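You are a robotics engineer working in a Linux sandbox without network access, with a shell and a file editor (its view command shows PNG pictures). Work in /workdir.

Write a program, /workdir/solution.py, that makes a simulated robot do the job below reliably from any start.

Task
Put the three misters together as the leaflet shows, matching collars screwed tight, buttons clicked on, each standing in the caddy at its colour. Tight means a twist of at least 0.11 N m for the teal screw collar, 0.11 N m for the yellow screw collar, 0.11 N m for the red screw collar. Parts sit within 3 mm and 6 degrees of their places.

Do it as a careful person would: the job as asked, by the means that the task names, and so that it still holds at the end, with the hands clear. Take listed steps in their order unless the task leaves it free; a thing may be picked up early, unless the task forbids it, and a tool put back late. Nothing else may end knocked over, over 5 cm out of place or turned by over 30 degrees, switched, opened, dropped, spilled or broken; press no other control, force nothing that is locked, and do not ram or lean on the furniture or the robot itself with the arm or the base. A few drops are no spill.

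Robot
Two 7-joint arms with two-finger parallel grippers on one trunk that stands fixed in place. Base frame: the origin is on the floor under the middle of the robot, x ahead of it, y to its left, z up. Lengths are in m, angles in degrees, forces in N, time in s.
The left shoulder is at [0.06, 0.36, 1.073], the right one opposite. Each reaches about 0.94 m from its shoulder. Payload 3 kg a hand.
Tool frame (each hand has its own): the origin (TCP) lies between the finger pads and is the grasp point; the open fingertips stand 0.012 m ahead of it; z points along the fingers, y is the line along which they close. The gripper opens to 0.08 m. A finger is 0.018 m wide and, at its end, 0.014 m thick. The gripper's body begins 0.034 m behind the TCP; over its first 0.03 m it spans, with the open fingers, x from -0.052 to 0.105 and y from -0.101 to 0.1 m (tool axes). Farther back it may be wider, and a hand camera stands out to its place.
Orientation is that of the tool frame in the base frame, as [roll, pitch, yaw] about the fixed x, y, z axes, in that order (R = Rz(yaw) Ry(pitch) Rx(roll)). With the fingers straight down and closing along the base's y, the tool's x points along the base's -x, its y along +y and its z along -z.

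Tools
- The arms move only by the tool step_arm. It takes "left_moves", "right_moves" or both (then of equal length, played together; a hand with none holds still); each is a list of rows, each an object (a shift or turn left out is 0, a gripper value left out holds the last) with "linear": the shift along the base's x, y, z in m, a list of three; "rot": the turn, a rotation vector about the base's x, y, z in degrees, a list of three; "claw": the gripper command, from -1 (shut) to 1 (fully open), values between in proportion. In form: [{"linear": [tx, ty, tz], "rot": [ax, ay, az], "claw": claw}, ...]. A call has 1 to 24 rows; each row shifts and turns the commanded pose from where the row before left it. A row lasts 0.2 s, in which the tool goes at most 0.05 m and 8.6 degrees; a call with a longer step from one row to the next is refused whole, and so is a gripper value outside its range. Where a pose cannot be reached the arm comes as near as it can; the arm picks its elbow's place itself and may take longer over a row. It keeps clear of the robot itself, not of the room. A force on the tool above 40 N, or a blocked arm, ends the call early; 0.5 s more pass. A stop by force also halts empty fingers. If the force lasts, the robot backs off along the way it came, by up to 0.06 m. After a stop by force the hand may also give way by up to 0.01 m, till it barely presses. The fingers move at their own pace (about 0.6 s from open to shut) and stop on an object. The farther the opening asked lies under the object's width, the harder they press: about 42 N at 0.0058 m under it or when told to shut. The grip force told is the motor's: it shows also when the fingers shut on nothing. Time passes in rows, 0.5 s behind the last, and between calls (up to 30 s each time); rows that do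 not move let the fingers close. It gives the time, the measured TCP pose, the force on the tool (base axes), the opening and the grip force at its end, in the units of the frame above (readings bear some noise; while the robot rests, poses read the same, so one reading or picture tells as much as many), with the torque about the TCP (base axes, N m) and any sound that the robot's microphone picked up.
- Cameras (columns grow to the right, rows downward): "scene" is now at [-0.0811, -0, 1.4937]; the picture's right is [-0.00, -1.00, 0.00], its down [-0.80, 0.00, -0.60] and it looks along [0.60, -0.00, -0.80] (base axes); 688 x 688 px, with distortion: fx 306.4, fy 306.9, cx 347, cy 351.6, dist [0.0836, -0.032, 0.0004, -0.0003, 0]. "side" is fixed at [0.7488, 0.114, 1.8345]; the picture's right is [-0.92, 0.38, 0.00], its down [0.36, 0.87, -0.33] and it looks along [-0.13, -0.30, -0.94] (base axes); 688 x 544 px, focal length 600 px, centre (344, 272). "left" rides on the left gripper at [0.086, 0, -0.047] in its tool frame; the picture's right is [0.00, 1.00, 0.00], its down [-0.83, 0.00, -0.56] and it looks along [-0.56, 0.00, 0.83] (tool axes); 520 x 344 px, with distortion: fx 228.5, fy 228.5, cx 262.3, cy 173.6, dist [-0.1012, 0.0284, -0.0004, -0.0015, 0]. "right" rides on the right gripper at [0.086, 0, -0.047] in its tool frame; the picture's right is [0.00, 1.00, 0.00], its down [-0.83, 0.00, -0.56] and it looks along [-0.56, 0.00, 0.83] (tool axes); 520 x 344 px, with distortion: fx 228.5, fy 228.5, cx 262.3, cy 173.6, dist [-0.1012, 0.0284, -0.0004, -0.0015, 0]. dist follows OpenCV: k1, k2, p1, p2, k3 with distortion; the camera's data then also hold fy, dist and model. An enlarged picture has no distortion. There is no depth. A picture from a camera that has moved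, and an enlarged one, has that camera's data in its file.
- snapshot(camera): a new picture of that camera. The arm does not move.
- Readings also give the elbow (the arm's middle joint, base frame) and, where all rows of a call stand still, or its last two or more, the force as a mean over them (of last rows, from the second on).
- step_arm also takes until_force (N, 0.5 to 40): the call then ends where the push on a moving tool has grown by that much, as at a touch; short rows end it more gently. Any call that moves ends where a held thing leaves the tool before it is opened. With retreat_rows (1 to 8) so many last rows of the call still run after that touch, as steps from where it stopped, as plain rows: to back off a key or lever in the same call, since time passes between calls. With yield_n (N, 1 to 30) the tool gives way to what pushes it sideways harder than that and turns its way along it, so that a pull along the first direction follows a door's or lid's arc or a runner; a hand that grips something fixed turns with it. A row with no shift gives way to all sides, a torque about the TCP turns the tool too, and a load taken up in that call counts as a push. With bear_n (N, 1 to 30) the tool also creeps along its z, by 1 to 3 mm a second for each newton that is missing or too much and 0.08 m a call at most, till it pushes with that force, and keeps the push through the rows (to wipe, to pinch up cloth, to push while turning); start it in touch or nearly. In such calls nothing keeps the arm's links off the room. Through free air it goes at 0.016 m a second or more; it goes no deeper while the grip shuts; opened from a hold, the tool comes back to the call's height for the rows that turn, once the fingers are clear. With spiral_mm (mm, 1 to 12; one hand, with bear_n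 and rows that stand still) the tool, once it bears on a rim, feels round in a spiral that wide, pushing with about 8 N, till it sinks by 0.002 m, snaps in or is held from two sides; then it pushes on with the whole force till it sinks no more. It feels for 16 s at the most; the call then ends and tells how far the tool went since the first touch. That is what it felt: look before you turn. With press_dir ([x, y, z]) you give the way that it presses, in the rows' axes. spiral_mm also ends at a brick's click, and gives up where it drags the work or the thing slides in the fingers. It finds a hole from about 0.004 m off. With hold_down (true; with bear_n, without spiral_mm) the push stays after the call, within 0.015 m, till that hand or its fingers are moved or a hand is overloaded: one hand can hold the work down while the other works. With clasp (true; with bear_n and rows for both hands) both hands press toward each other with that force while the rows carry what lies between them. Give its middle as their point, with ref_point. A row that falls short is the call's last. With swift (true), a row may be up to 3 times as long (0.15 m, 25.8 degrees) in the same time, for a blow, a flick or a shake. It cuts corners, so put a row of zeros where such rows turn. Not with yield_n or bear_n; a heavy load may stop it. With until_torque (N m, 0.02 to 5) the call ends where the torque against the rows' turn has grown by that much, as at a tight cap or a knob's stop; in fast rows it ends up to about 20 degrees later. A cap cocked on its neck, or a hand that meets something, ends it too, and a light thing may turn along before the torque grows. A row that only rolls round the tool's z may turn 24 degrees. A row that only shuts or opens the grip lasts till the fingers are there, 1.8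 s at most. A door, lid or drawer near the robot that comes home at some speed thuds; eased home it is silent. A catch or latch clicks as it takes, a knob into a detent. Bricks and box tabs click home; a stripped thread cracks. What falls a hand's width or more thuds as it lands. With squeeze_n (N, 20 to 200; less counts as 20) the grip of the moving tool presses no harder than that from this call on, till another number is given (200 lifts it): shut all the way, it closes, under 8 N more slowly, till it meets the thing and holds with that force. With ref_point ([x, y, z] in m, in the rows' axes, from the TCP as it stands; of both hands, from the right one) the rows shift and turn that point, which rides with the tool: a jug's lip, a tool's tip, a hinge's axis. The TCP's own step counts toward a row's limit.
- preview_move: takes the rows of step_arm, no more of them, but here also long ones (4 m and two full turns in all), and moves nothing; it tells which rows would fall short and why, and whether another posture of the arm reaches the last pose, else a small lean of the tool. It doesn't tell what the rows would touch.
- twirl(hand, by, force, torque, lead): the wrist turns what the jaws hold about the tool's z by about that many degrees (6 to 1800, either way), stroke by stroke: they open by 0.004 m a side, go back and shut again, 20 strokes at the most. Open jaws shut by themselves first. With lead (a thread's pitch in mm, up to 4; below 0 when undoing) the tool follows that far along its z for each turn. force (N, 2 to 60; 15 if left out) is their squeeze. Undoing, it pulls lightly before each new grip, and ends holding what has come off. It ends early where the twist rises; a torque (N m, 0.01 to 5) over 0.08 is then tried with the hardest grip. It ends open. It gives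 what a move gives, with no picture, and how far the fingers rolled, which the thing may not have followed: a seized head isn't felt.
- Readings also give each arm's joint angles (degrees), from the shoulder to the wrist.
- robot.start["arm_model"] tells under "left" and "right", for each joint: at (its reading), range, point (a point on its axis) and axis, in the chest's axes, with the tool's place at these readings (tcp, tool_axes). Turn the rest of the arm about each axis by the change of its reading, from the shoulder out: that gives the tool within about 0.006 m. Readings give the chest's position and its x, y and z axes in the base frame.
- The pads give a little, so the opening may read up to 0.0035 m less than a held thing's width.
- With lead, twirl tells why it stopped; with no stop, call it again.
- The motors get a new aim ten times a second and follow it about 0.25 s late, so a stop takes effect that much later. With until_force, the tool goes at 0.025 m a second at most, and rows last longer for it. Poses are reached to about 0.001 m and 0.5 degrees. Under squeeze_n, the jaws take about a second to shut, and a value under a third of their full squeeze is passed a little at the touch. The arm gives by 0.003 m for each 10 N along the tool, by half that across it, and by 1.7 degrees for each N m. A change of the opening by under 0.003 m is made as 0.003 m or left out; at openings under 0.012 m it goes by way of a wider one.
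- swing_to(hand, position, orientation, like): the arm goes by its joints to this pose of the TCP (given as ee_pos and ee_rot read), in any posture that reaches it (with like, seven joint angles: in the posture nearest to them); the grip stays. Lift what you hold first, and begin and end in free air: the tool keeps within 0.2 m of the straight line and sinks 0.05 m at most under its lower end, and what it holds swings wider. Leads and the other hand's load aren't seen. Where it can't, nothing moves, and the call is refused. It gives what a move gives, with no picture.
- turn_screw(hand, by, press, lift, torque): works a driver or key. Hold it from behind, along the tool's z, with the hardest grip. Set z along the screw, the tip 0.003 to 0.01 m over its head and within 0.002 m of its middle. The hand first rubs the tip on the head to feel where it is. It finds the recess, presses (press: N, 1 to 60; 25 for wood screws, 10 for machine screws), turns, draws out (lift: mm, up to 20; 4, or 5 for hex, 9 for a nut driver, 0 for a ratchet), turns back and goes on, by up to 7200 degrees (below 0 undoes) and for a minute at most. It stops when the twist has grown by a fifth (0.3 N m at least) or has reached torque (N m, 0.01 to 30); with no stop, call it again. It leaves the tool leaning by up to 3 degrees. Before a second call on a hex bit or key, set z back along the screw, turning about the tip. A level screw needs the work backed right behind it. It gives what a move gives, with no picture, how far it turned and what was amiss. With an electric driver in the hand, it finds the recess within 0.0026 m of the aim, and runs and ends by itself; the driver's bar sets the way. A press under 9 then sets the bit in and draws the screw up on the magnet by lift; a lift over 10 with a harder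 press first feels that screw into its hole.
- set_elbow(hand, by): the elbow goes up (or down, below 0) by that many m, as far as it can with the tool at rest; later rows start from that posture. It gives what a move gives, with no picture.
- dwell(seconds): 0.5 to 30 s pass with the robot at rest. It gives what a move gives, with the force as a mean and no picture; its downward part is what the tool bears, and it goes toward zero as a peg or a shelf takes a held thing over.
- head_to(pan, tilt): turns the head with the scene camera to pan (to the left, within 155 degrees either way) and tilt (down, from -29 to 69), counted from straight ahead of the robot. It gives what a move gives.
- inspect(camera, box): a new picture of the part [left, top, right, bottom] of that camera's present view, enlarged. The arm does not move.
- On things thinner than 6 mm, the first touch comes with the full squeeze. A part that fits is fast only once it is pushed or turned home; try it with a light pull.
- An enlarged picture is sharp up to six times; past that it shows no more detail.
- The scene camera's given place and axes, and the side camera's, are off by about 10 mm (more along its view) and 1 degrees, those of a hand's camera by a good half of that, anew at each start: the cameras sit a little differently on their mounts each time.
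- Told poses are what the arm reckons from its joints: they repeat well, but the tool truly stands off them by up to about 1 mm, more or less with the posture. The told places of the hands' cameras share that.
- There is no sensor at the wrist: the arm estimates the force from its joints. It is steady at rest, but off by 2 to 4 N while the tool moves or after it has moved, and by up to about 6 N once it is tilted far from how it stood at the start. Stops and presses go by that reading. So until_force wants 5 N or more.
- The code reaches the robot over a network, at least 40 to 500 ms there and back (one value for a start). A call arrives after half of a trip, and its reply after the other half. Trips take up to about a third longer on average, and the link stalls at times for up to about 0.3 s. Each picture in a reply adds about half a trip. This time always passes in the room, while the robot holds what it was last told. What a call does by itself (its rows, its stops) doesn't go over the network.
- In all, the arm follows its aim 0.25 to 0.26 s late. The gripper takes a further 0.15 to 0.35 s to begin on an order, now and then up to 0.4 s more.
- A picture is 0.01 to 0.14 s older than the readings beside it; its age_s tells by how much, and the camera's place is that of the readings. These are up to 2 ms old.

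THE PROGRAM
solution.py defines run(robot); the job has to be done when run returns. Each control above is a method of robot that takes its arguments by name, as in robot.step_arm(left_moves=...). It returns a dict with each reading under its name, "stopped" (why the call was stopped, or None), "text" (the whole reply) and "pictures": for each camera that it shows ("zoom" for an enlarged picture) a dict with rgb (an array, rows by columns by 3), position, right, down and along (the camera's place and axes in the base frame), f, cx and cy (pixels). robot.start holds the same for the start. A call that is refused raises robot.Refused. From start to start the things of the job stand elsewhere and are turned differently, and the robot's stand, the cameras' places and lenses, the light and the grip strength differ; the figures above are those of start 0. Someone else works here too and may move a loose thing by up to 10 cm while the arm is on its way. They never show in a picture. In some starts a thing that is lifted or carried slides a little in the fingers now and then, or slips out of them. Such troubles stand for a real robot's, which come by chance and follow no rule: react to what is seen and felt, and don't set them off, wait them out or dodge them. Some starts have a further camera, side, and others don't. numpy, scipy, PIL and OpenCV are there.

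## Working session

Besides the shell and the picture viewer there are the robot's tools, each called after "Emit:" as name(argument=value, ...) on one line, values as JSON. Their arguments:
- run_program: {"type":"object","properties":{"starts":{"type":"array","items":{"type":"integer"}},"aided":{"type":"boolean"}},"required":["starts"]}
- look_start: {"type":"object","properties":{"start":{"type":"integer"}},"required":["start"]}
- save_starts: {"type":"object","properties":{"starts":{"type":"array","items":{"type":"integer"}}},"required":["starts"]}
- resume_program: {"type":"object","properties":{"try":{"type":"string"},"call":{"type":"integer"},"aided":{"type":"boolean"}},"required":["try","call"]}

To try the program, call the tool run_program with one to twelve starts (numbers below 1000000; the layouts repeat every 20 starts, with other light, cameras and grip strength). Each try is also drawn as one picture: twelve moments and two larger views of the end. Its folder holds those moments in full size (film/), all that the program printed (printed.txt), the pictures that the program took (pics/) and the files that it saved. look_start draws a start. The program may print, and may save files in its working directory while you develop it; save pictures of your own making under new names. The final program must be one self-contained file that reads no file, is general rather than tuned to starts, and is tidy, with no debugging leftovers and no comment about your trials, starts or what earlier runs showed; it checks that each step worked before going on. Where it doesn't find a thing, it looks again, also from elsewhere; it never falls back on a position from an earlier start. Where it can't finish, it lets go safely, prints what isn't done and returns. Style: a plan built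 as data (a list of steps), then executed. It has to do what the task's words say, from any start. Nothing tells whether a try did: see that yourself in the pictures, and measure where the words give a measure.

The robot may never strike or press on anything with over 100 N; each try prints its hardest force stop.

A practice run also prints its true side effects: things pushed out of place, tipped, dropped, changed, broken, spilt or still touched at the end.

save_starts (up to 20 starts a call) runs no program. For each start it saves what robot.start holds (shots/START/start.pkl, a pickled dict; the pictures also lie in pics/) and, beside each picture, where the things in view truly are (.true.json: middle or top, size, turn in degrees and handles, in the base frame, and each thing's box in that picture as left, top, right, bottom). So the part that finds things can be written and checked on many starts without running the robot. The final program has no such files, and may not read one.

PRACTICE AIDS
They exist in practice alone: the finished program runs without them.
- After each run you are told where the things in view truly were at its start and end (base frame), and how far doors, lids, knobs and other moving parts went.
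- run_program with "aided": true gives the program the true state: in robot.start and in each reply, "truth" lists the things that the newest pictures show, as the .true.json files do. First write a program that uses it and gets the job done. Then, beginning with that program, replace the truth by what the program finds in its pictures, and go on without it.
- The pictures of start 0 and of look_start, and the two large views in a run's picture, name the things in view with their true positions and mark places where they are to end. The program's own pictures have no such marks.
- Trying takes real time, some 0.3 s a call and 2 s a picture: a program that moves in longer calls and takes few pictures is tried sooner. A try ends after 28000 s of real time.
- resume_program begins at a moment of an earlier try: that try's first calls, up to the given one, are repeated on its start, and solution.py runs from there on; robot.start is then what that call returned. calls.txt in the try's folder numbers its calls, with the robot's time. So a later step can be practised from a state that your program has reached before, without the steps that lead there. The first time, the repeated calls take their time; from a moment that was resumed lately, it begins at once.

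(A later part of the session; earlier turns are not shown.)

```bash
cd /workdir && ls runs | tail; cat runs/019_start2/printed.txt | head -330 | cut -c1-210
```

```text
017_start17
017_start18
017_start19
018_start1
018_start12
018_start18
018_start8
019_start0
019_start1
019_start2
    0.0 == find the caddy and the parts
   33.2   calib 0.97 [618.2 -22.4 320.7   7.3  -4.  -10.8   2.5   1.7  -2.8]
   53.1   calib 0.97 [618.2 -22.7 320.8   8.2  -4.4  -9.2   2.3  -0.5  -3.3]
   86.0   calib 0.99 [617.8 -22.2 320.8  -0.1  -2.3  -7.6   1.1  -3.5   7. ]
  100.5   calib 0.99 [617.6 -22.6 320.7  -0.5  -1.9  -8.1   1.   -2.8   8.5]
  100.5 read caddy [617.6 -22.6 320.7] stand (array([0.5, 0.1, 0.8]), 48.0) leaflet (array([ 868.4, -491.8,  800. ]), np.float64(-42.0)) bare 692
         the teal mister's bottle [ 680. -185.  800.] true teal mister bottle d [-0.  1.]
         the yellow mister's bottle [760.  -87.5 800. ] true yellow mister bottle d [-0.  -0.5]
         the red mister's bottle [492.5 -92.5 800. ] true red mister bottle d [-1.5 -0.5]
         the teal mister's pump [449.9  34.1 900. ] true spray pump d [0.1 0.9]
         the yellow mister's pump [480.   67.5 900. ] true spray pump d [-1.   1.5]
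         the red mister's pump [510.1 100.9 900. ] true spray pump d [-1.1  2.1]
         the teal mister's collar [ 792.5 -157.5  800. ] true teal screw collar d [1.5 0.5]
         the yellow mister's collar [ 705.  -242.5  800. ] true yellow screw collar d [2.  0.5]
         the red mister's collar [ 755.  -207.5  800. ] true red screw collar d [ 1.  -1.5]
         the teal mister's button [ 580.  -137.5  800. ] true spray button d [1.  0.5]
         the yellow mister's button [410. -55. 800.] true spray button d [-0.  1.]
         the red mister's button [457.5 -42.5 800. ] true spray button d [1.5 1.5]
  100.5 == stand the teal bottle in the caddy
  100.5 choose the teal mister's bottle 0.6 ('right', 90, 0)
  122.0   #19 BOTTLE 0.96 [ 680.  -183.7  800. ] shift [-0.   1.3 -0. ] true teal mister bottle d [ 0.  -0.3] z [0.8, 0.899] tilt 0
  122.0      paint 0.89
  134.9   grip right 20.8 [ -0.2   0.  -98.7] F 25
  140.3   #20 hold bottle 0.92 [ -0.2   0.  -98.7] d [-0.7 -0.4 -0. ] dtilt -0.3 z 852.4 true teal mister bottle d [-1.  -0.3] z [0.852, 0.952] tilt 1
  141.9   #21 caddy 0.99 shift [ 0.3 -0.1 -0. ]
  155.1   lower True h 81 [ 0.8  0.5 -0. ] [ 0.3 -0.2  1.3]
  159.2   #22 NECK 0.87 [567.5  17.4 808. ] shift [-0.2 -1.1 -0. ] true teal mister bottle d [-0.5  0.6] z [0.808, 0.907] tilt 0
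  159.2 == stand the yellow bottle in the caddy
  159.2 choose the yellow mister's bottle 0.0 ('right', 66, 0)
  163.3   #23 BOTTLE 0.95 [760.1 -88.2 800. ] shift [ 0.1 -0.7 -0. ] true yellow mister bottle d [-0.1  0.2] z [0.8, 0.899] tilt 0
  163.3      paint 0.85
  175.0   grip right 21.4 [  0.7  -0.  -99.6] F 25
  180.3   #24 hold bottle 0.88 [  0.7  -0.  -99.6] d [-0.3 -0.1  0.1] dtilt -0.3 z 851.2 true yellow mister bottle d [-0.6 -0.1] z [0.851, 0.95] tilt 0
  181.9   #25 caddy 0.96 shift [ 0.4 -0.1  0.1]
  189.2   lower True h 76 [0.2 0.1 0.2] [-1.8  1.8  1. ]
  193.3   #26 NECK 0.81 [618.4 -22.9 808. ] shift [ 0.1 -0.  -0. ] true yellow mister bottle d [-0.4 -0.1] z [0.808, 0.907] tilt 0
  193.3 == stand the red bottle in the caddy
  193.3 choose the red mister's bottle 0.0 ('right', 76, 0)
  197.3   #27 BOTTLE 0.93 [491.7 -92.5 800. ] shift [-0.8  0.  -0. ] true red mister bottle d [-0.7 -0.5] z [0.8, 0.899] tilt 0
  197.3      paint 0.95
  207.3   grip right 21.1 [ -0.7  -0.  -98.7] F 25
  214.4   #28 hold bottle 0.86 [ -0.7  -0.  -98.7] d [-0.5 -0.7  0.8] dtilt -0.5 z 853.3 true red mister bottle d [-0.8  0.1] z [0.853, 0.952] tilt 0
  216.1   #29 caddy 0.93 shift [ 0.1 -0.2 -0.1]
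  228.4   lower True h 70 [ 0.2 -0.4  0. ] [-0.4 -0.2  1.2]
  232.5   #30 NECK 0.87 [667.6 -64.9 808. ] shift [-1.  -0.6 -0. ] true red mister bottle d [ 0.4 -0.1] z [0.808, 0.907] tilt 0
  232.5 == put a pump into the teal bottle
  232.5 choose the teal mister's pump 0.0 ('right', 90, 0)
  237.9   #31 PUMP 0.92 [450.3  35.  900. ] shift [ 0.4  0.9 -0. ] true spray pump d [-0.3  0. ] z [0.81, 0.924] tilt 0
  244.2   grip right 11.2 [ -0.1   0.  -16.2] F 25
  249.0   #32 hold pump 0.71 [ -0.1   0.  -16.2] d [ 0.1  0.3 -0. ] dtilt -0.4 z 1014.2 true spray pump d [-0.8 -0.3] z [0.924, 1.038] tilt 0
  250.7   #33 NECK 0.72 [567.8  17.7 808. ] shift [-0.2  0.7  0. ] true teal mister bottle d [-0.8  0.3] z [0.808, 0.907] tilt 0
  264.7   lower True h 81 [0.5 0.2 0.1] [-0.4 -0.5  2.6]
  268.8   #34 NECK 0.77 [567.8  17.7 808. ] shift [-0.1  0.7  0. ] true teal mister bottle d [-0.8  0.3] z [0.808, 0.907] tilt 0
  268.8   #34 PUMP 0.87 [568.5  17.7 907. ] shift [0.5 0.6 0. ] true spray pump d [-0.5  0.3] z [0.817, 0.931] tilt 0
  268.8 == put a pump into the yellow bottle
  268.8 choose the yellow mister's pump 0.0 ('right', 90, 0)
  272.2   #35 PUMP 0.93 [479.7  69.2 900. ] shift [-0.3  1.7 -0. ] true spray pump d [-0.7 -0.2] z [0.81, 0.924] tilt 0
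  284.2   grip right 11.2 [  0.2  -0.  -16.2] F 25
  291.5   #36 hold pump 0.79 [  0.2  -0.  -16.2] d [-0.2  0.3  0.1] dtilt -0.9 z 1013.1 true spray pump d [-0.6 -0.5] z [0.923, 1.037] tilt 0
  293.2   #37 NECK 0.70 [618.6 -22.7 808. ] shift [0.1 0.4 0. ] true yellow mister bottle d [-0.6 -0.3] z [0.808, 0.907] tilt 0
  307.0   lower True h 76 [-0.4  0.4  0.1] [-0.9 -0.4  1.7]
  311.1   #38 NECK 0.71 [618.6 -22.9 808. ] shift [0.  0.2 0. ] true yellow mister bottle d [-0.6 -0.1] z [0.808, 0.907] tilt 0
  311.1   #38 PUMP 0.82 [618.5 -22.5 907. ] shift [ 0.   0.7 -0. ] true spray pump d [-0.5 -0.5] z [0.817, 0.931] tilt 0
  311.1 == put a pump into the red bottle
  311.1 choose the red mister's pump 0.0 ('right', 90, 0)
  315.0   #39 PUMP 0.91 [508.9 103.5 900. ] shift [-1.2  2.6  0. ] true spray pump d [ 0.1 -0.5] z [0.81, 0.924] tilt 0
  325.5   grip right 11.2 [  0.2   0.  -16.3] F 25
  333.0   #40 hold pump 0.80 [  0.2   0.  -16.3] d [-0.3  0.3 -0.2] dtilt -0.6 z 1013.9 true spray pump d [ 0.7 -0. ] z [0.924, 1.038] tilt 0
  334.6   #41 NECK 0.69 [667.7 -64.7 808. ] shift [0.2 0.2 0. ] true red mister bottle d [ 0.3 -0.3] z [0.808, 0.907] tilt 0
  350.3   lower True h 70 [ 0.4  0.5 -0.1] [0.9 0.5 2.1]
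  354.3   #42 NECK 0.78 [667.9 -64.8 808. ] shift [ 0.3  0.1 -0. ] true red mister bottle d [ 0.1 -0.2] z [0.808, 0.907] tilt 0
  354.3   #42 PUMP 0.91 [668.1 -64.5 907. ] shift [ 0.6  0.4 -0. ] true spray pump d [-0.1  0.5] z [0.817, 0.931] tilt 0
  354.3 == look for the collars and buttons again
  415.2 read caddy [618.4 -23.1 320.6] stand (array([0.5, 0.1, 0.8]), 48.0) leaflet (array([ 868.4, -491.8,  800. ]), np.float64(-42.0)) bare 905
         the teal mister's collar [ 792.5 -157.5  800. ] true teal screw collar d [1.5 0.5]
         the yellow mister's collar [ 705.  -242.5  800. ] true yellow screw collar d [2.  0.5]
         the red mister's collar [ 755.  -207.5  800. ] true red screw collar d [ 1.  -1.5]
         the teal mister's button [ 580.  -137.5  800. ] true spray button d [1.  0.5]
         the yellow mister's button [410.  -52.5 800. ] true spray button d [-0.  -1.5]
         the red mister's button [457.5 -40.  800. ] true spray button d [ 1.5 -1. ]
  415.2 == start the teal collar on its thread
  415.2 choose the teal mister's collar 1.7 ('right', 60, 0)
  435.2   #56 COLLAR 0.93 [ 794.6 -157.2  800.1] shift [2.1 0.3 0.1] true teal screw collar d [-0.6  0.2] z [0.8, 0.817] tilt 0
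  435.2      paint 0.88
  445.3   grip right 28.5 [ -0.2   0.  -15.7] F 25
  456.3   #57 hold collar 0.79 [ -0.2   0.  -15.7] d [-0.3  0.1  0.1] dtilt -0.0 z 950.2 true teal screw collar d [-0.1  0. ] z [0.95, 0.967] tilt 0
  457.9   #58 NECK 0.76 [567.9  17.9 808. ] shift [-0.1  0.8  0. ] true teal mister bottle d [-0.9  0.1] z [0.808, 0.907] tilt 0
  457.9   #58 PUMP 0.95 [568.6  17.7 907. ] shift [ 0.6  0.7 -0. ] true spray pump d [-0.6  0.3] z [0.817, 0.931] tilt 0
  471.6   lower True h 231 [0.5 0.3 0.9] [-0.9 -0.5  2.3]
  478.9   stroke 299 z 898.4 98.4
  481.8 == screw the teal collar down
  493.7   #59 COLLAR 0.76 [568.   17.9 898.6] shift [0.  0.9 0.2] true teal screw collar d [-1.  -0.9] z [0.898, 0.915] tilt 0
  497.8   grip right 28.5 [ -0.2  -0.  -15.5] F 25
  510.1   stroke 599 z 895.8 96.0
  523.9   #60 COLLAR 0.67 [567.4  17.5 896.1] shift [-0.6  0.5  0.3] true teal screw collar d [-0.4 -0.5] z [0.896, 0.913] tilt 0
  532.0   grip right 28.5 [  0.2   0.  -14.1] F 25
  542.0   stroke 820 z 894.7 20.6
  544.9 == twist the teal collar tight
  553.9   #61 COLLAR 0.61 [567.4  17.7 895.2] shift [-0.6  0.7  0.5] true teal screw collar d [-0.4  0.3] z [0.895, 0.912] tilt 0
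  565.9   grip right 27.8 [ -0.8  -0.  -15.4] F 26
  575.5   #62 hold mister 0.94 [  -0.8   -0.  -102.6] d [-0.1 -0.6  0.3] dtilt -0.4 z 1046.6 true teal mister bottle d [-0.  -0.4] z [1.046, 1.146] tilt 0
  607.5   twist [-29 -30 -29 -28 -29 -29 -28 -32 -16 -10  -4  -7  15  21]
  621.3   #63 hold mister 0.90 [  -0.9   -0.6 -102.3] d [-0.   0.   0.1] dtilt -0.0 z 852.4 true teal mister bottle d [-0.  -0.3] z [0.852, 0.951] tilt 0
  623.0   #64 caddy 0.93 shift [-0.3  0.7  0.1]
  637.3   lower True h 81 [ 0.4 -0.5  0. ] [-1.2  1.1  1.2]
  641.2   #65 CAPPED 0.75 [568.3  18.1 895.1] shift [ 0.5 -0.7  0.1] true spray pump d [-0.3 -0.1] z [0.817, 0.931] tilt 0
  641.2 == start the yellow collar on its thread
  641.2 choose the yellow mister's collar 1.4 ('right', -14, 0)
  653.4   #66 COLLAR 0.85 [ 706.9 -242.1  800.1] shift [1.9 0.4 0.1] true yellow screw collar d [0.1 0.1] z [0.8, 0.817] tilt 0
  653.4      paint 0.41
  662.3   grip right 28.5 [  0.2   0.  -14.9] F 25
  679.1   #67 hold collar 0.88 [  0.2   0.  -14.9] d [-0.3  0.1  0.2] dtilt 0.0 z 950.1 true yellow screw collar d [-0.6 -0.7] z [0.95, 0.967] tilt 0
  680.7   #68 NECK 0.63 [618.9 -23.  808. ] shift [ 0.7 -0.6 -0. ] true yellow mister bottle d [-0.9 -0. ] z [0.808, 0.907] tilt 0
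  680.7   #68 PUMP 0.91 [618.9 -22.5 907. ] shift [ 0.6 -0.1  0. ] true spray pump d [-0.9 -0.5] z [0.817, 0.931] tilt 0
  693.3   lower True h 226 [0.4 0.2 1.1] [-0.6  0.4  1.7]
  700.5   stroke 299 z 898.6 93.6
  703.2 == screw the yellow collar down
  714.1   #69 COLLAR 0.79 [619.1 -21.8 898.8] shift [0.8 0.6 0.2] true yellow screw collar d [-1.1 -0.2] z [0.898, 0.915] tilt 0
  719.4   grip right 28.5 [ -0.   -0.  -14.6] F 25
  731.6   stroke 599 z 895.9 93.3
  745.4   #70 COLLAR 0.72 [618.8 -21.7 896.4] shift [0.6 0.7 0.4] true yellow screw collar d [-0.8 -0.3] z [0.896, 0.913] tilt 0
  752.4   grip right 28.5 [  0.1  -0.  -14.6] F 25
  762.4   stroke 819 z 895.3 18.3
  765.1 == twist the yellow collar tight
  774.1   #71 COLLAR 0.62 [618.3 -23.3 895.2] shift [ 0.1 -0.9 -0.1] true yellow screw collar d [-0.3  0.3] z [0.895, 0.912] tilt 0
  782.2   grip right 28.2 [ -0.1  -0.  -16. ] F 26
  791.7   #72 hold mister 0.94 [  -0.1   -0.  -103.2] d [-0.5 -0.8  0.5] dtilt -0.5 z 1046.3 true yellow mister bottle d [-0.7  1. ] z [1.046, 1.145] tilt 1
  824.9   twist [-38 -40 -34 -40 -33 -34 -38 -34 -11 -12   7   3   4]
  838.5   #73 hold mister 0.89 [  -0.6   -0.8 -102.7] d [-0.3  0.5 -0. ] dtilt -0.5 z 852.2 true yellow mister bottle d [-0.5  0.2] z [0.852, 0.951] tilt 0
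  840.3   #74 caddy 0.88 shift [ 0.1 -0.2 -0.1]
  854.4   lower True h 76 [-0.1 -0.2  0.3] [-0.2 -0.4  1. ]
  858.3   #75 CAPPED 0.65 [617.5 -23.7 895. ] shift [-0.7 -1.2  0. ] true spray pump d [-0.5 -0.3] z [0.817, 0.931] tilt 0
  858.3 == start the red collar on its thread
  858.3 choose the red mister's collar 2.5 ('right', -42, 7)
  870.3   #76 COLLAR 0.85 [ 756.2 -208.5  800. ] shift [ 1.2 -1.  -0. ] true red screw collar d [-0.2 -0.5] z [0.8, 0.817] tilt 0
  870.3      paint 0.67
  878.2   grip right 28.2 [ -0.   -0.  -15.5] F 25
  892.4   #77 hold collar 0.89 [ -0.   -0.  -15.5] d [-0.1  0.1  0. ] dtilt 0.1 z 948.6 true red screw collar d [-0.2 -0.5] z [0.948, 0.966] tilt 0
  894.0   #78 NECK 0.77 [668.4 -64.5 808. ] shift [ 0.9 -0.2 -0. ] true red mister bottle d [-0.4 -0.5] z [0.808, 0.907] tilt 0
  894.0   #78 PUMP 0.92 [668.6 -64.3 907. ] shift [ 1.1 -0.  -0. ] true spray pump d [-0.6  0.3] z [0.817, 0.931] tilt 0
  907.5   lower True h 220 [0.1 0.1 1.1] [-0.7  0.   1.3]
  919.6   stroke 300 z 898.2 103.6
  922.5 == screw the red collar down
  934.4   #79 COLLAR 0.70 [668.  -64.  898.6] shift [0.6 0.3 0.4] true red screw collar d [-1.  0.] z [0.898, 0.915] tilt 0
  941.6   grip right 28.2 [  0.1  -0.  -14.5] F 26
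  953.7   stroke 599 z 895.9 96.0
  967.6   #80 COLLAR 0.63 [668.  -63.9 896.3] shift [0.5 0.4 0.4] true red screw collar d [-1.  -0.1] z [0.896, 0.913] tilt 0
  976.7   grip right 28.2 [  0.2  -0.  -15.4] F 25
  986.7   stroke 819 z 894.6 22.1
  989.6 == twist the red collar tight
  998.6   #81 COLLAR 0.71 [668.1 -63.7 895.1] shift [0.7 0.6 0.5] true red screw collar d [-1.1 -0.3] z [0.895, 0.912] tilt 0
 1010.5   grip right 27.8 [  1.    0.  -14.4] F 25
 1021.3   #82 hold mister 0.95 [   1.     0.  -101.5] d [ 0.4 -0.6  0.1] dtilt -0.2 z 1044.4 true red mister bottle d [-0.7  0. ] z [1.044, 1.143] tilt 0
 1055.1   twist [-30 -37 -37 -43 -27 -34 -36 -30 -18  -9   1  -2   2]
 1070.2   #83 hold mister 0.93 [   1.4   -0.6 -101.4] d [ 0.1  0.6 -0.1] dtilt -0.6 z 851.9 true red mister bottle d [-0.6 -0.2] z [0.852, 0.951] tilt 0
 1071.9   #84 caddy 0.89 shift [ 0.4 -0.3 -0. ]
 1082.0   lower True h 70 [ 0.1 -0.1 -0. ] [0.  0.2 0.4]
 1086.1   #85 CAPPED 0.84 [669.3 -65.2 895. ] shift [ 0.4 -1.1  0. ] true spray pump d [-0.3  1.2] z [0.817, 0.931] tilt 0
 1086.1 == click a button onto the teal mister
 1086.1 choose the teal mister's button 0.0 ('right', 68, 0)
 1092.3   #86 BUTTON 0.93 [ 581.6 -137.7  800. ] shift [ 1.6 -0.2 -0. ] true spray button d [-0.6  0.7] z [0.8, 0.815] tilt 0
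 1092.3      paint 0.96
 1100.5   grip right 15.0 [  0.1   0.  -15.6] F 25
 1106.2   #87 hold button 1.00 [  0.1   0.  -15.6] d [ 0.6  0.  -0.3] dtilt 0.6 z 952.3 true spray button d [-0.9 -0.5] z [0.953, 0.968] tilt 0
 1107.9   #88 CAPPED 0.73 [568.8  18.2 895. ] shift [ 0.4 -0.3  0. ] true spray pump d [-0.8 -0.2] z [0.817, 0.931] tilt 0
 1122.5   lower True h 81 [ 1.1  0.4 -0.3] [-0.5  0.7  2.3]
 1124.5 HEARD snap
 1129.9   #89 BUTTON 0.98 [568.7  17.9 923. ] shift [ 0.3 -0.5 -0. ] true spray button d [-0.7  0.1] z [0.923, 0.938] tilt 0
 1129.9 == click a button onto the yellow mister
 1129.9 choose the yellow mister's button 1.4 ('right', 96, 7)
 1134.9   #90 BUTTON 0.99 [410.1 -54.  800. ] shift [ 0.1 -1.5 -0. ] true spray button d [-0.1 -0. ] z [0.8, 0.815] tilt 0
 1134.9      paint 0.94
 1147.1   grip right 15.0 [  0.3   0.  -14.9] F 25
 1152.4   #91 hold button 1.00 [  0.3   0.  -14.9] d [ 0.7  0.1 -0.2] dtilt 0.5 z 952.7 true spray button d [-0.5 -0.5] z [0.953, 0.968] tilt 0
 1154.1   #92 CAPPED 0.68 [617.7 -23.3 895. ] shift [-0.9 -0.5  0. ] true spray pump d [-0.7 -0.7] z [0.817, 0.931] tilt 0
 1166.2 HEARD snap
 1168.8   lower True h 76 [ 1.2  0.3 -1.5] [0.3 0.9 1.3]
 1174.1   #93 BUTTON 1.00 [618.6 -24.2 923. ] shift [-0.  -1.4 -0. ] true spray button d [-0.6  0.2] z [0.923, 0.938] tilt 0
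 1174.1 == click a button onto the red mister
 1174.1 choose the red mister's button 5.9 ('right', 53, 20)
 1180.8   #94 BUTTON 0.96 [459.  -41.6 799.9] shift [ 1.5 -1.6 -0.1] true spray button d [0.  0.6] z [0.8, 0.815] tilt 0
 1180.8      paint 0.89
 1188.3   grip right 14.7 [ -0.2   0.  -17. ] F 25
 1195.0   #95 hold button 0.92 [ -0.2   0.  -17. ] d [ 0.9  0.1 -0.2] dtilt 0.6 z 951.3 true spray button d [-0.8 -0.6] z [0.952, 0.967] tilt 1
 1196.7   #96 CAPPED 0.81 [669.4 -65.1 895.1] shift [ 0.5 -1.   0.1] true spray pump d [-0.4  1.1] z [0.817, 0.931] tilt 0
 1209.7 HEARD snap
 1211.3   lower True h 70 [ 0.4  0.3 -1. ] [-1.3  1.8  0. ]
 1216.7   #97 BUTTON 1.00 [669.4 -64.1 923. ] shift [ 0.5 -0.1  0. ] true spray button d [-0.4  0.1] z [0.923, 0.938] tilt 0
All three misters are put together and stand in the caddy.
 1220.9 end
```

```bash
cd /workdir && grep -n "does not reach\|Not done\|: the\|STOP" runs/019_start0/printed.txt runs/019_start1/printed.txt | cut -c1-200; ls runs/019_start0; head -c 1500 runs/019_start0/calls.txt
```

```text
runs/019_start0/printed.txt:28:stand the teal bottle in the caddy: the teal mister does not look as it should
runs/019_start0/printed.txt:42:stand the teal bottle in the caddy: the teal mister's bottle is not to be seen
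runs/019_start0/printed.txt:56:stand the teal bottle in the caddy: the teal mister's bottle is not to be seen
runs/019_start0/printed.txt:70:stand the teal bottle in the caddy: the teal mister's bottle is not to be seen
runs/019_start0/printed.txt:80:stand the yellow bottle in the caddy: the yellow mister does not look as it should
runs/019_start0/printed.txt:94:stand the yellow bottle in the caddy: the yellow mister's bottle is not to be seen
runs/019_start0/printed.txt:95:stand the yellow bottle in the caddy: the left arm does not reach [0.7 0.1 1.1]
runs/019_start0/printed.txt:96:stand the yellow bottle in the caddy: the left arm does not reach [0.7 0.1 1.1]
runs/019_start0/printed.txt:116:look for the collars and buttons again: the left arm does not reach [0.7 0.1 1.1]
runs/019_start0/printed.txt:117:look for the collars and buttons again: the left arm does not reach [0.7 0.1 1.1]
runs/019_start0/printed.txt:118:look for the collars and buttons again: the left arm does not reach [0.7 0.1 1.1]
runs/019_start0/printed.txt:119:look for the collars and buttons again: the left arm does not reach [0.7 0.1 1.1]
runs/019_start0/printed.txt:120:Not done: stand the teal bottle in the caddy
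runs/019_start0/printed.txt:121:Not done: stand the yellow bottle in the caddy
runs/019_start0/printed.txt:122:Not done: put a pump into the teal bottle
runs/019_start0/printed.txt:123:Not done: put a pump into the yellow bottle
runs/019_start0/printed.txt:124:Not done: look for the collars and buttons again
runs/019_start0/printed.txt:125:Not done: start the teal collar on its thread
runs/019_start0/printed.txt:126:Not done: screw the teal collar down
runs/019_start0/printed.txt:127:Not done: twist the teal collar tight
runs/019_start0/printed.txt:128:Not done: start the yellow collar on its thread
runs/019_start0/printed.txt:129:Not done: screw the yellow collar down
runs/019_start0/printed.txt:130:Not done: twist the yellow collar tight
runs/019_start0/printed.txt:131:Not done: start the red collar on its thread
runs/019_start0/printed.txt:132:Not done: screw the red collar down
runs/019_start0/printed.txt:133:Not done: twist the red collar tight
runs/019_start0/printed.txt:134:Not done: click a button onto the teal mister
runs/019_start0/printed.txt:135:Not done: click a button onto the yellow mister
runs/019_start0/printed.txt:136:Not done: click a button onto the red mister
runs/019_start1/printed.txt:28:stand the teal bottle in the caddy: the teal mister does not look as it should
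runs/019_start1/printed.txt:42:stand the teal bottle in the caddy: the teal mister's bottle is not to be seen
runs/019_start1/printed.txt:56:stand the teal bottle in the caddy: the teal mister's bottle is not to be seen
runs/019_start1/printed.txt:70:stand the teal bottle in the caddy: the teal mister's bottle is not to be seen
runs/019_start1/printed.txt:98:put a pump into the yellow bottle: the yellow mister does not look as it should
runs/019_start1/printed.txt:112:put a pump into the yellow bottle: the yellow mister's pump is not where it was seen
runs/019_start1/printed.txt:113:put a pump into the yellow bottle: the right arm does not reach [ 0.6 -0.   1.1]
runs/019_start1/printed.txt:127:put a pump into the yellow bottle: the yellow mister's pump is not where it was seen
runs/019_start1/printed.txt:184:Not done: stand the teal bottle in the caddy
runs/019_start1/printed.txt:185:Not done: put a pump into the teal bottle
runs/019_start1/printed.txt:186:Not done: put a pump into the yellow bottle
runs/019_start1/printed.txt:187:Not done: start the teal collar on its thread
runs/019_start1/printed.txt:188:Not done: screw the teal collar down
runs/019_start1/printed.txt:189:Not done: twist the teal collar tight
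runs/019_start1/printed.txt:190:Not done: start the yellow collar on its thread
runs/019_start1/printed.txt:191:Not done: screw the yellow collar down
runs/019_start1/printed.txt:192:Not done: twist the yellow collar tight
runs/019_start1/printed.txt:193:Not done: click a button onto the teal mister
runs/019_start1/printed.txt:194:Not done: click a button onto the yellow mister
calls.txt
film
film.png
log.pkl
pics
printed.txt
solution.py
1 2.5 s step_arm
2 4.0 s step_arm
3 5.2 s dwell
4 5.3 s snapshot
5 6.5 s step_arm
6 7.7 s dwell
7 7.9 s snapshot
8 9.5 s step_arm
9 10.7 s dwell
10 10.9 s snapshot
11 13.1 s step_arm
12 14.2 s dwell
13 14.4 s snapshot
14 16.7 s step_arm
15 17.9 s dwell
16 18.1 s snapshot
17 22.0 s step_arm
18 23.2 s dwell
19 23.4 s snapshot
20 26.2 s step_arm
21 27.4 s dwell
22 27.5 s snapshot
23 30.3 s step_arm
24 31.5 s dwell
25 31.7 s snapshot
26 40.0 s step_arm
27 41.2 s dwell
28 41.4 s inspect
29 45.0 s step_arm
30 46.1 s dwell
31 46.3 s inspect
32 49.9 s step_arm
33 51.1 s dwell
34 51.3 s inspect
35 60.4 s step_arm
36 61.9 s step_arm
37 64.4 s step_arm
38 65.6 s dwell
39 65.8 s snapshot
40 68.8 s step_arm
41 69.9 s dwell
42 70.1 s snapshot
43 72.7 s step_arm
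44 73.9 s dwell
45 74.1 s snapshot
46 77.9 s step_arm
47 79.1 s dwell
48 79.3 s snapshot
49 82.1 s step_arm
50 83.3 s dwell
51 83.4 s snapshot
52 86.6 s step_arm
53 87.8 s dwell
54 88.0 s inspect
55 92.4 s step_arm
56 93.5 s dwell
57 93.7 s inspect
58 97.3 s step_arm
59 98.5 s dwell
60 98.7 s inspect
61 108.1 s step_arm
62 111.4 s step_arm
63 112.6 s dwell
64 112.8 s inspect
65 113.8 s step_arm
66 114.7 s step_arm
67 115.6 s step_arm
68 116.5 s step_arm
69 119.0 s step_arm
70 120.4 s step_arm
71 121.5 s step_arm
72 122.5 s step_arm
73 125.1 s step_arm
74 126.3 s dwell
75 126.5 s inspect
76 127.8 s dwell
77 128.0 s inspect
78 129.8 s step_arm
79 130.7 s step_arm
80 131.6 s step_arm
81 132.5 s step_arm
82 134.7 s step_arm
83 135.6 s s
```

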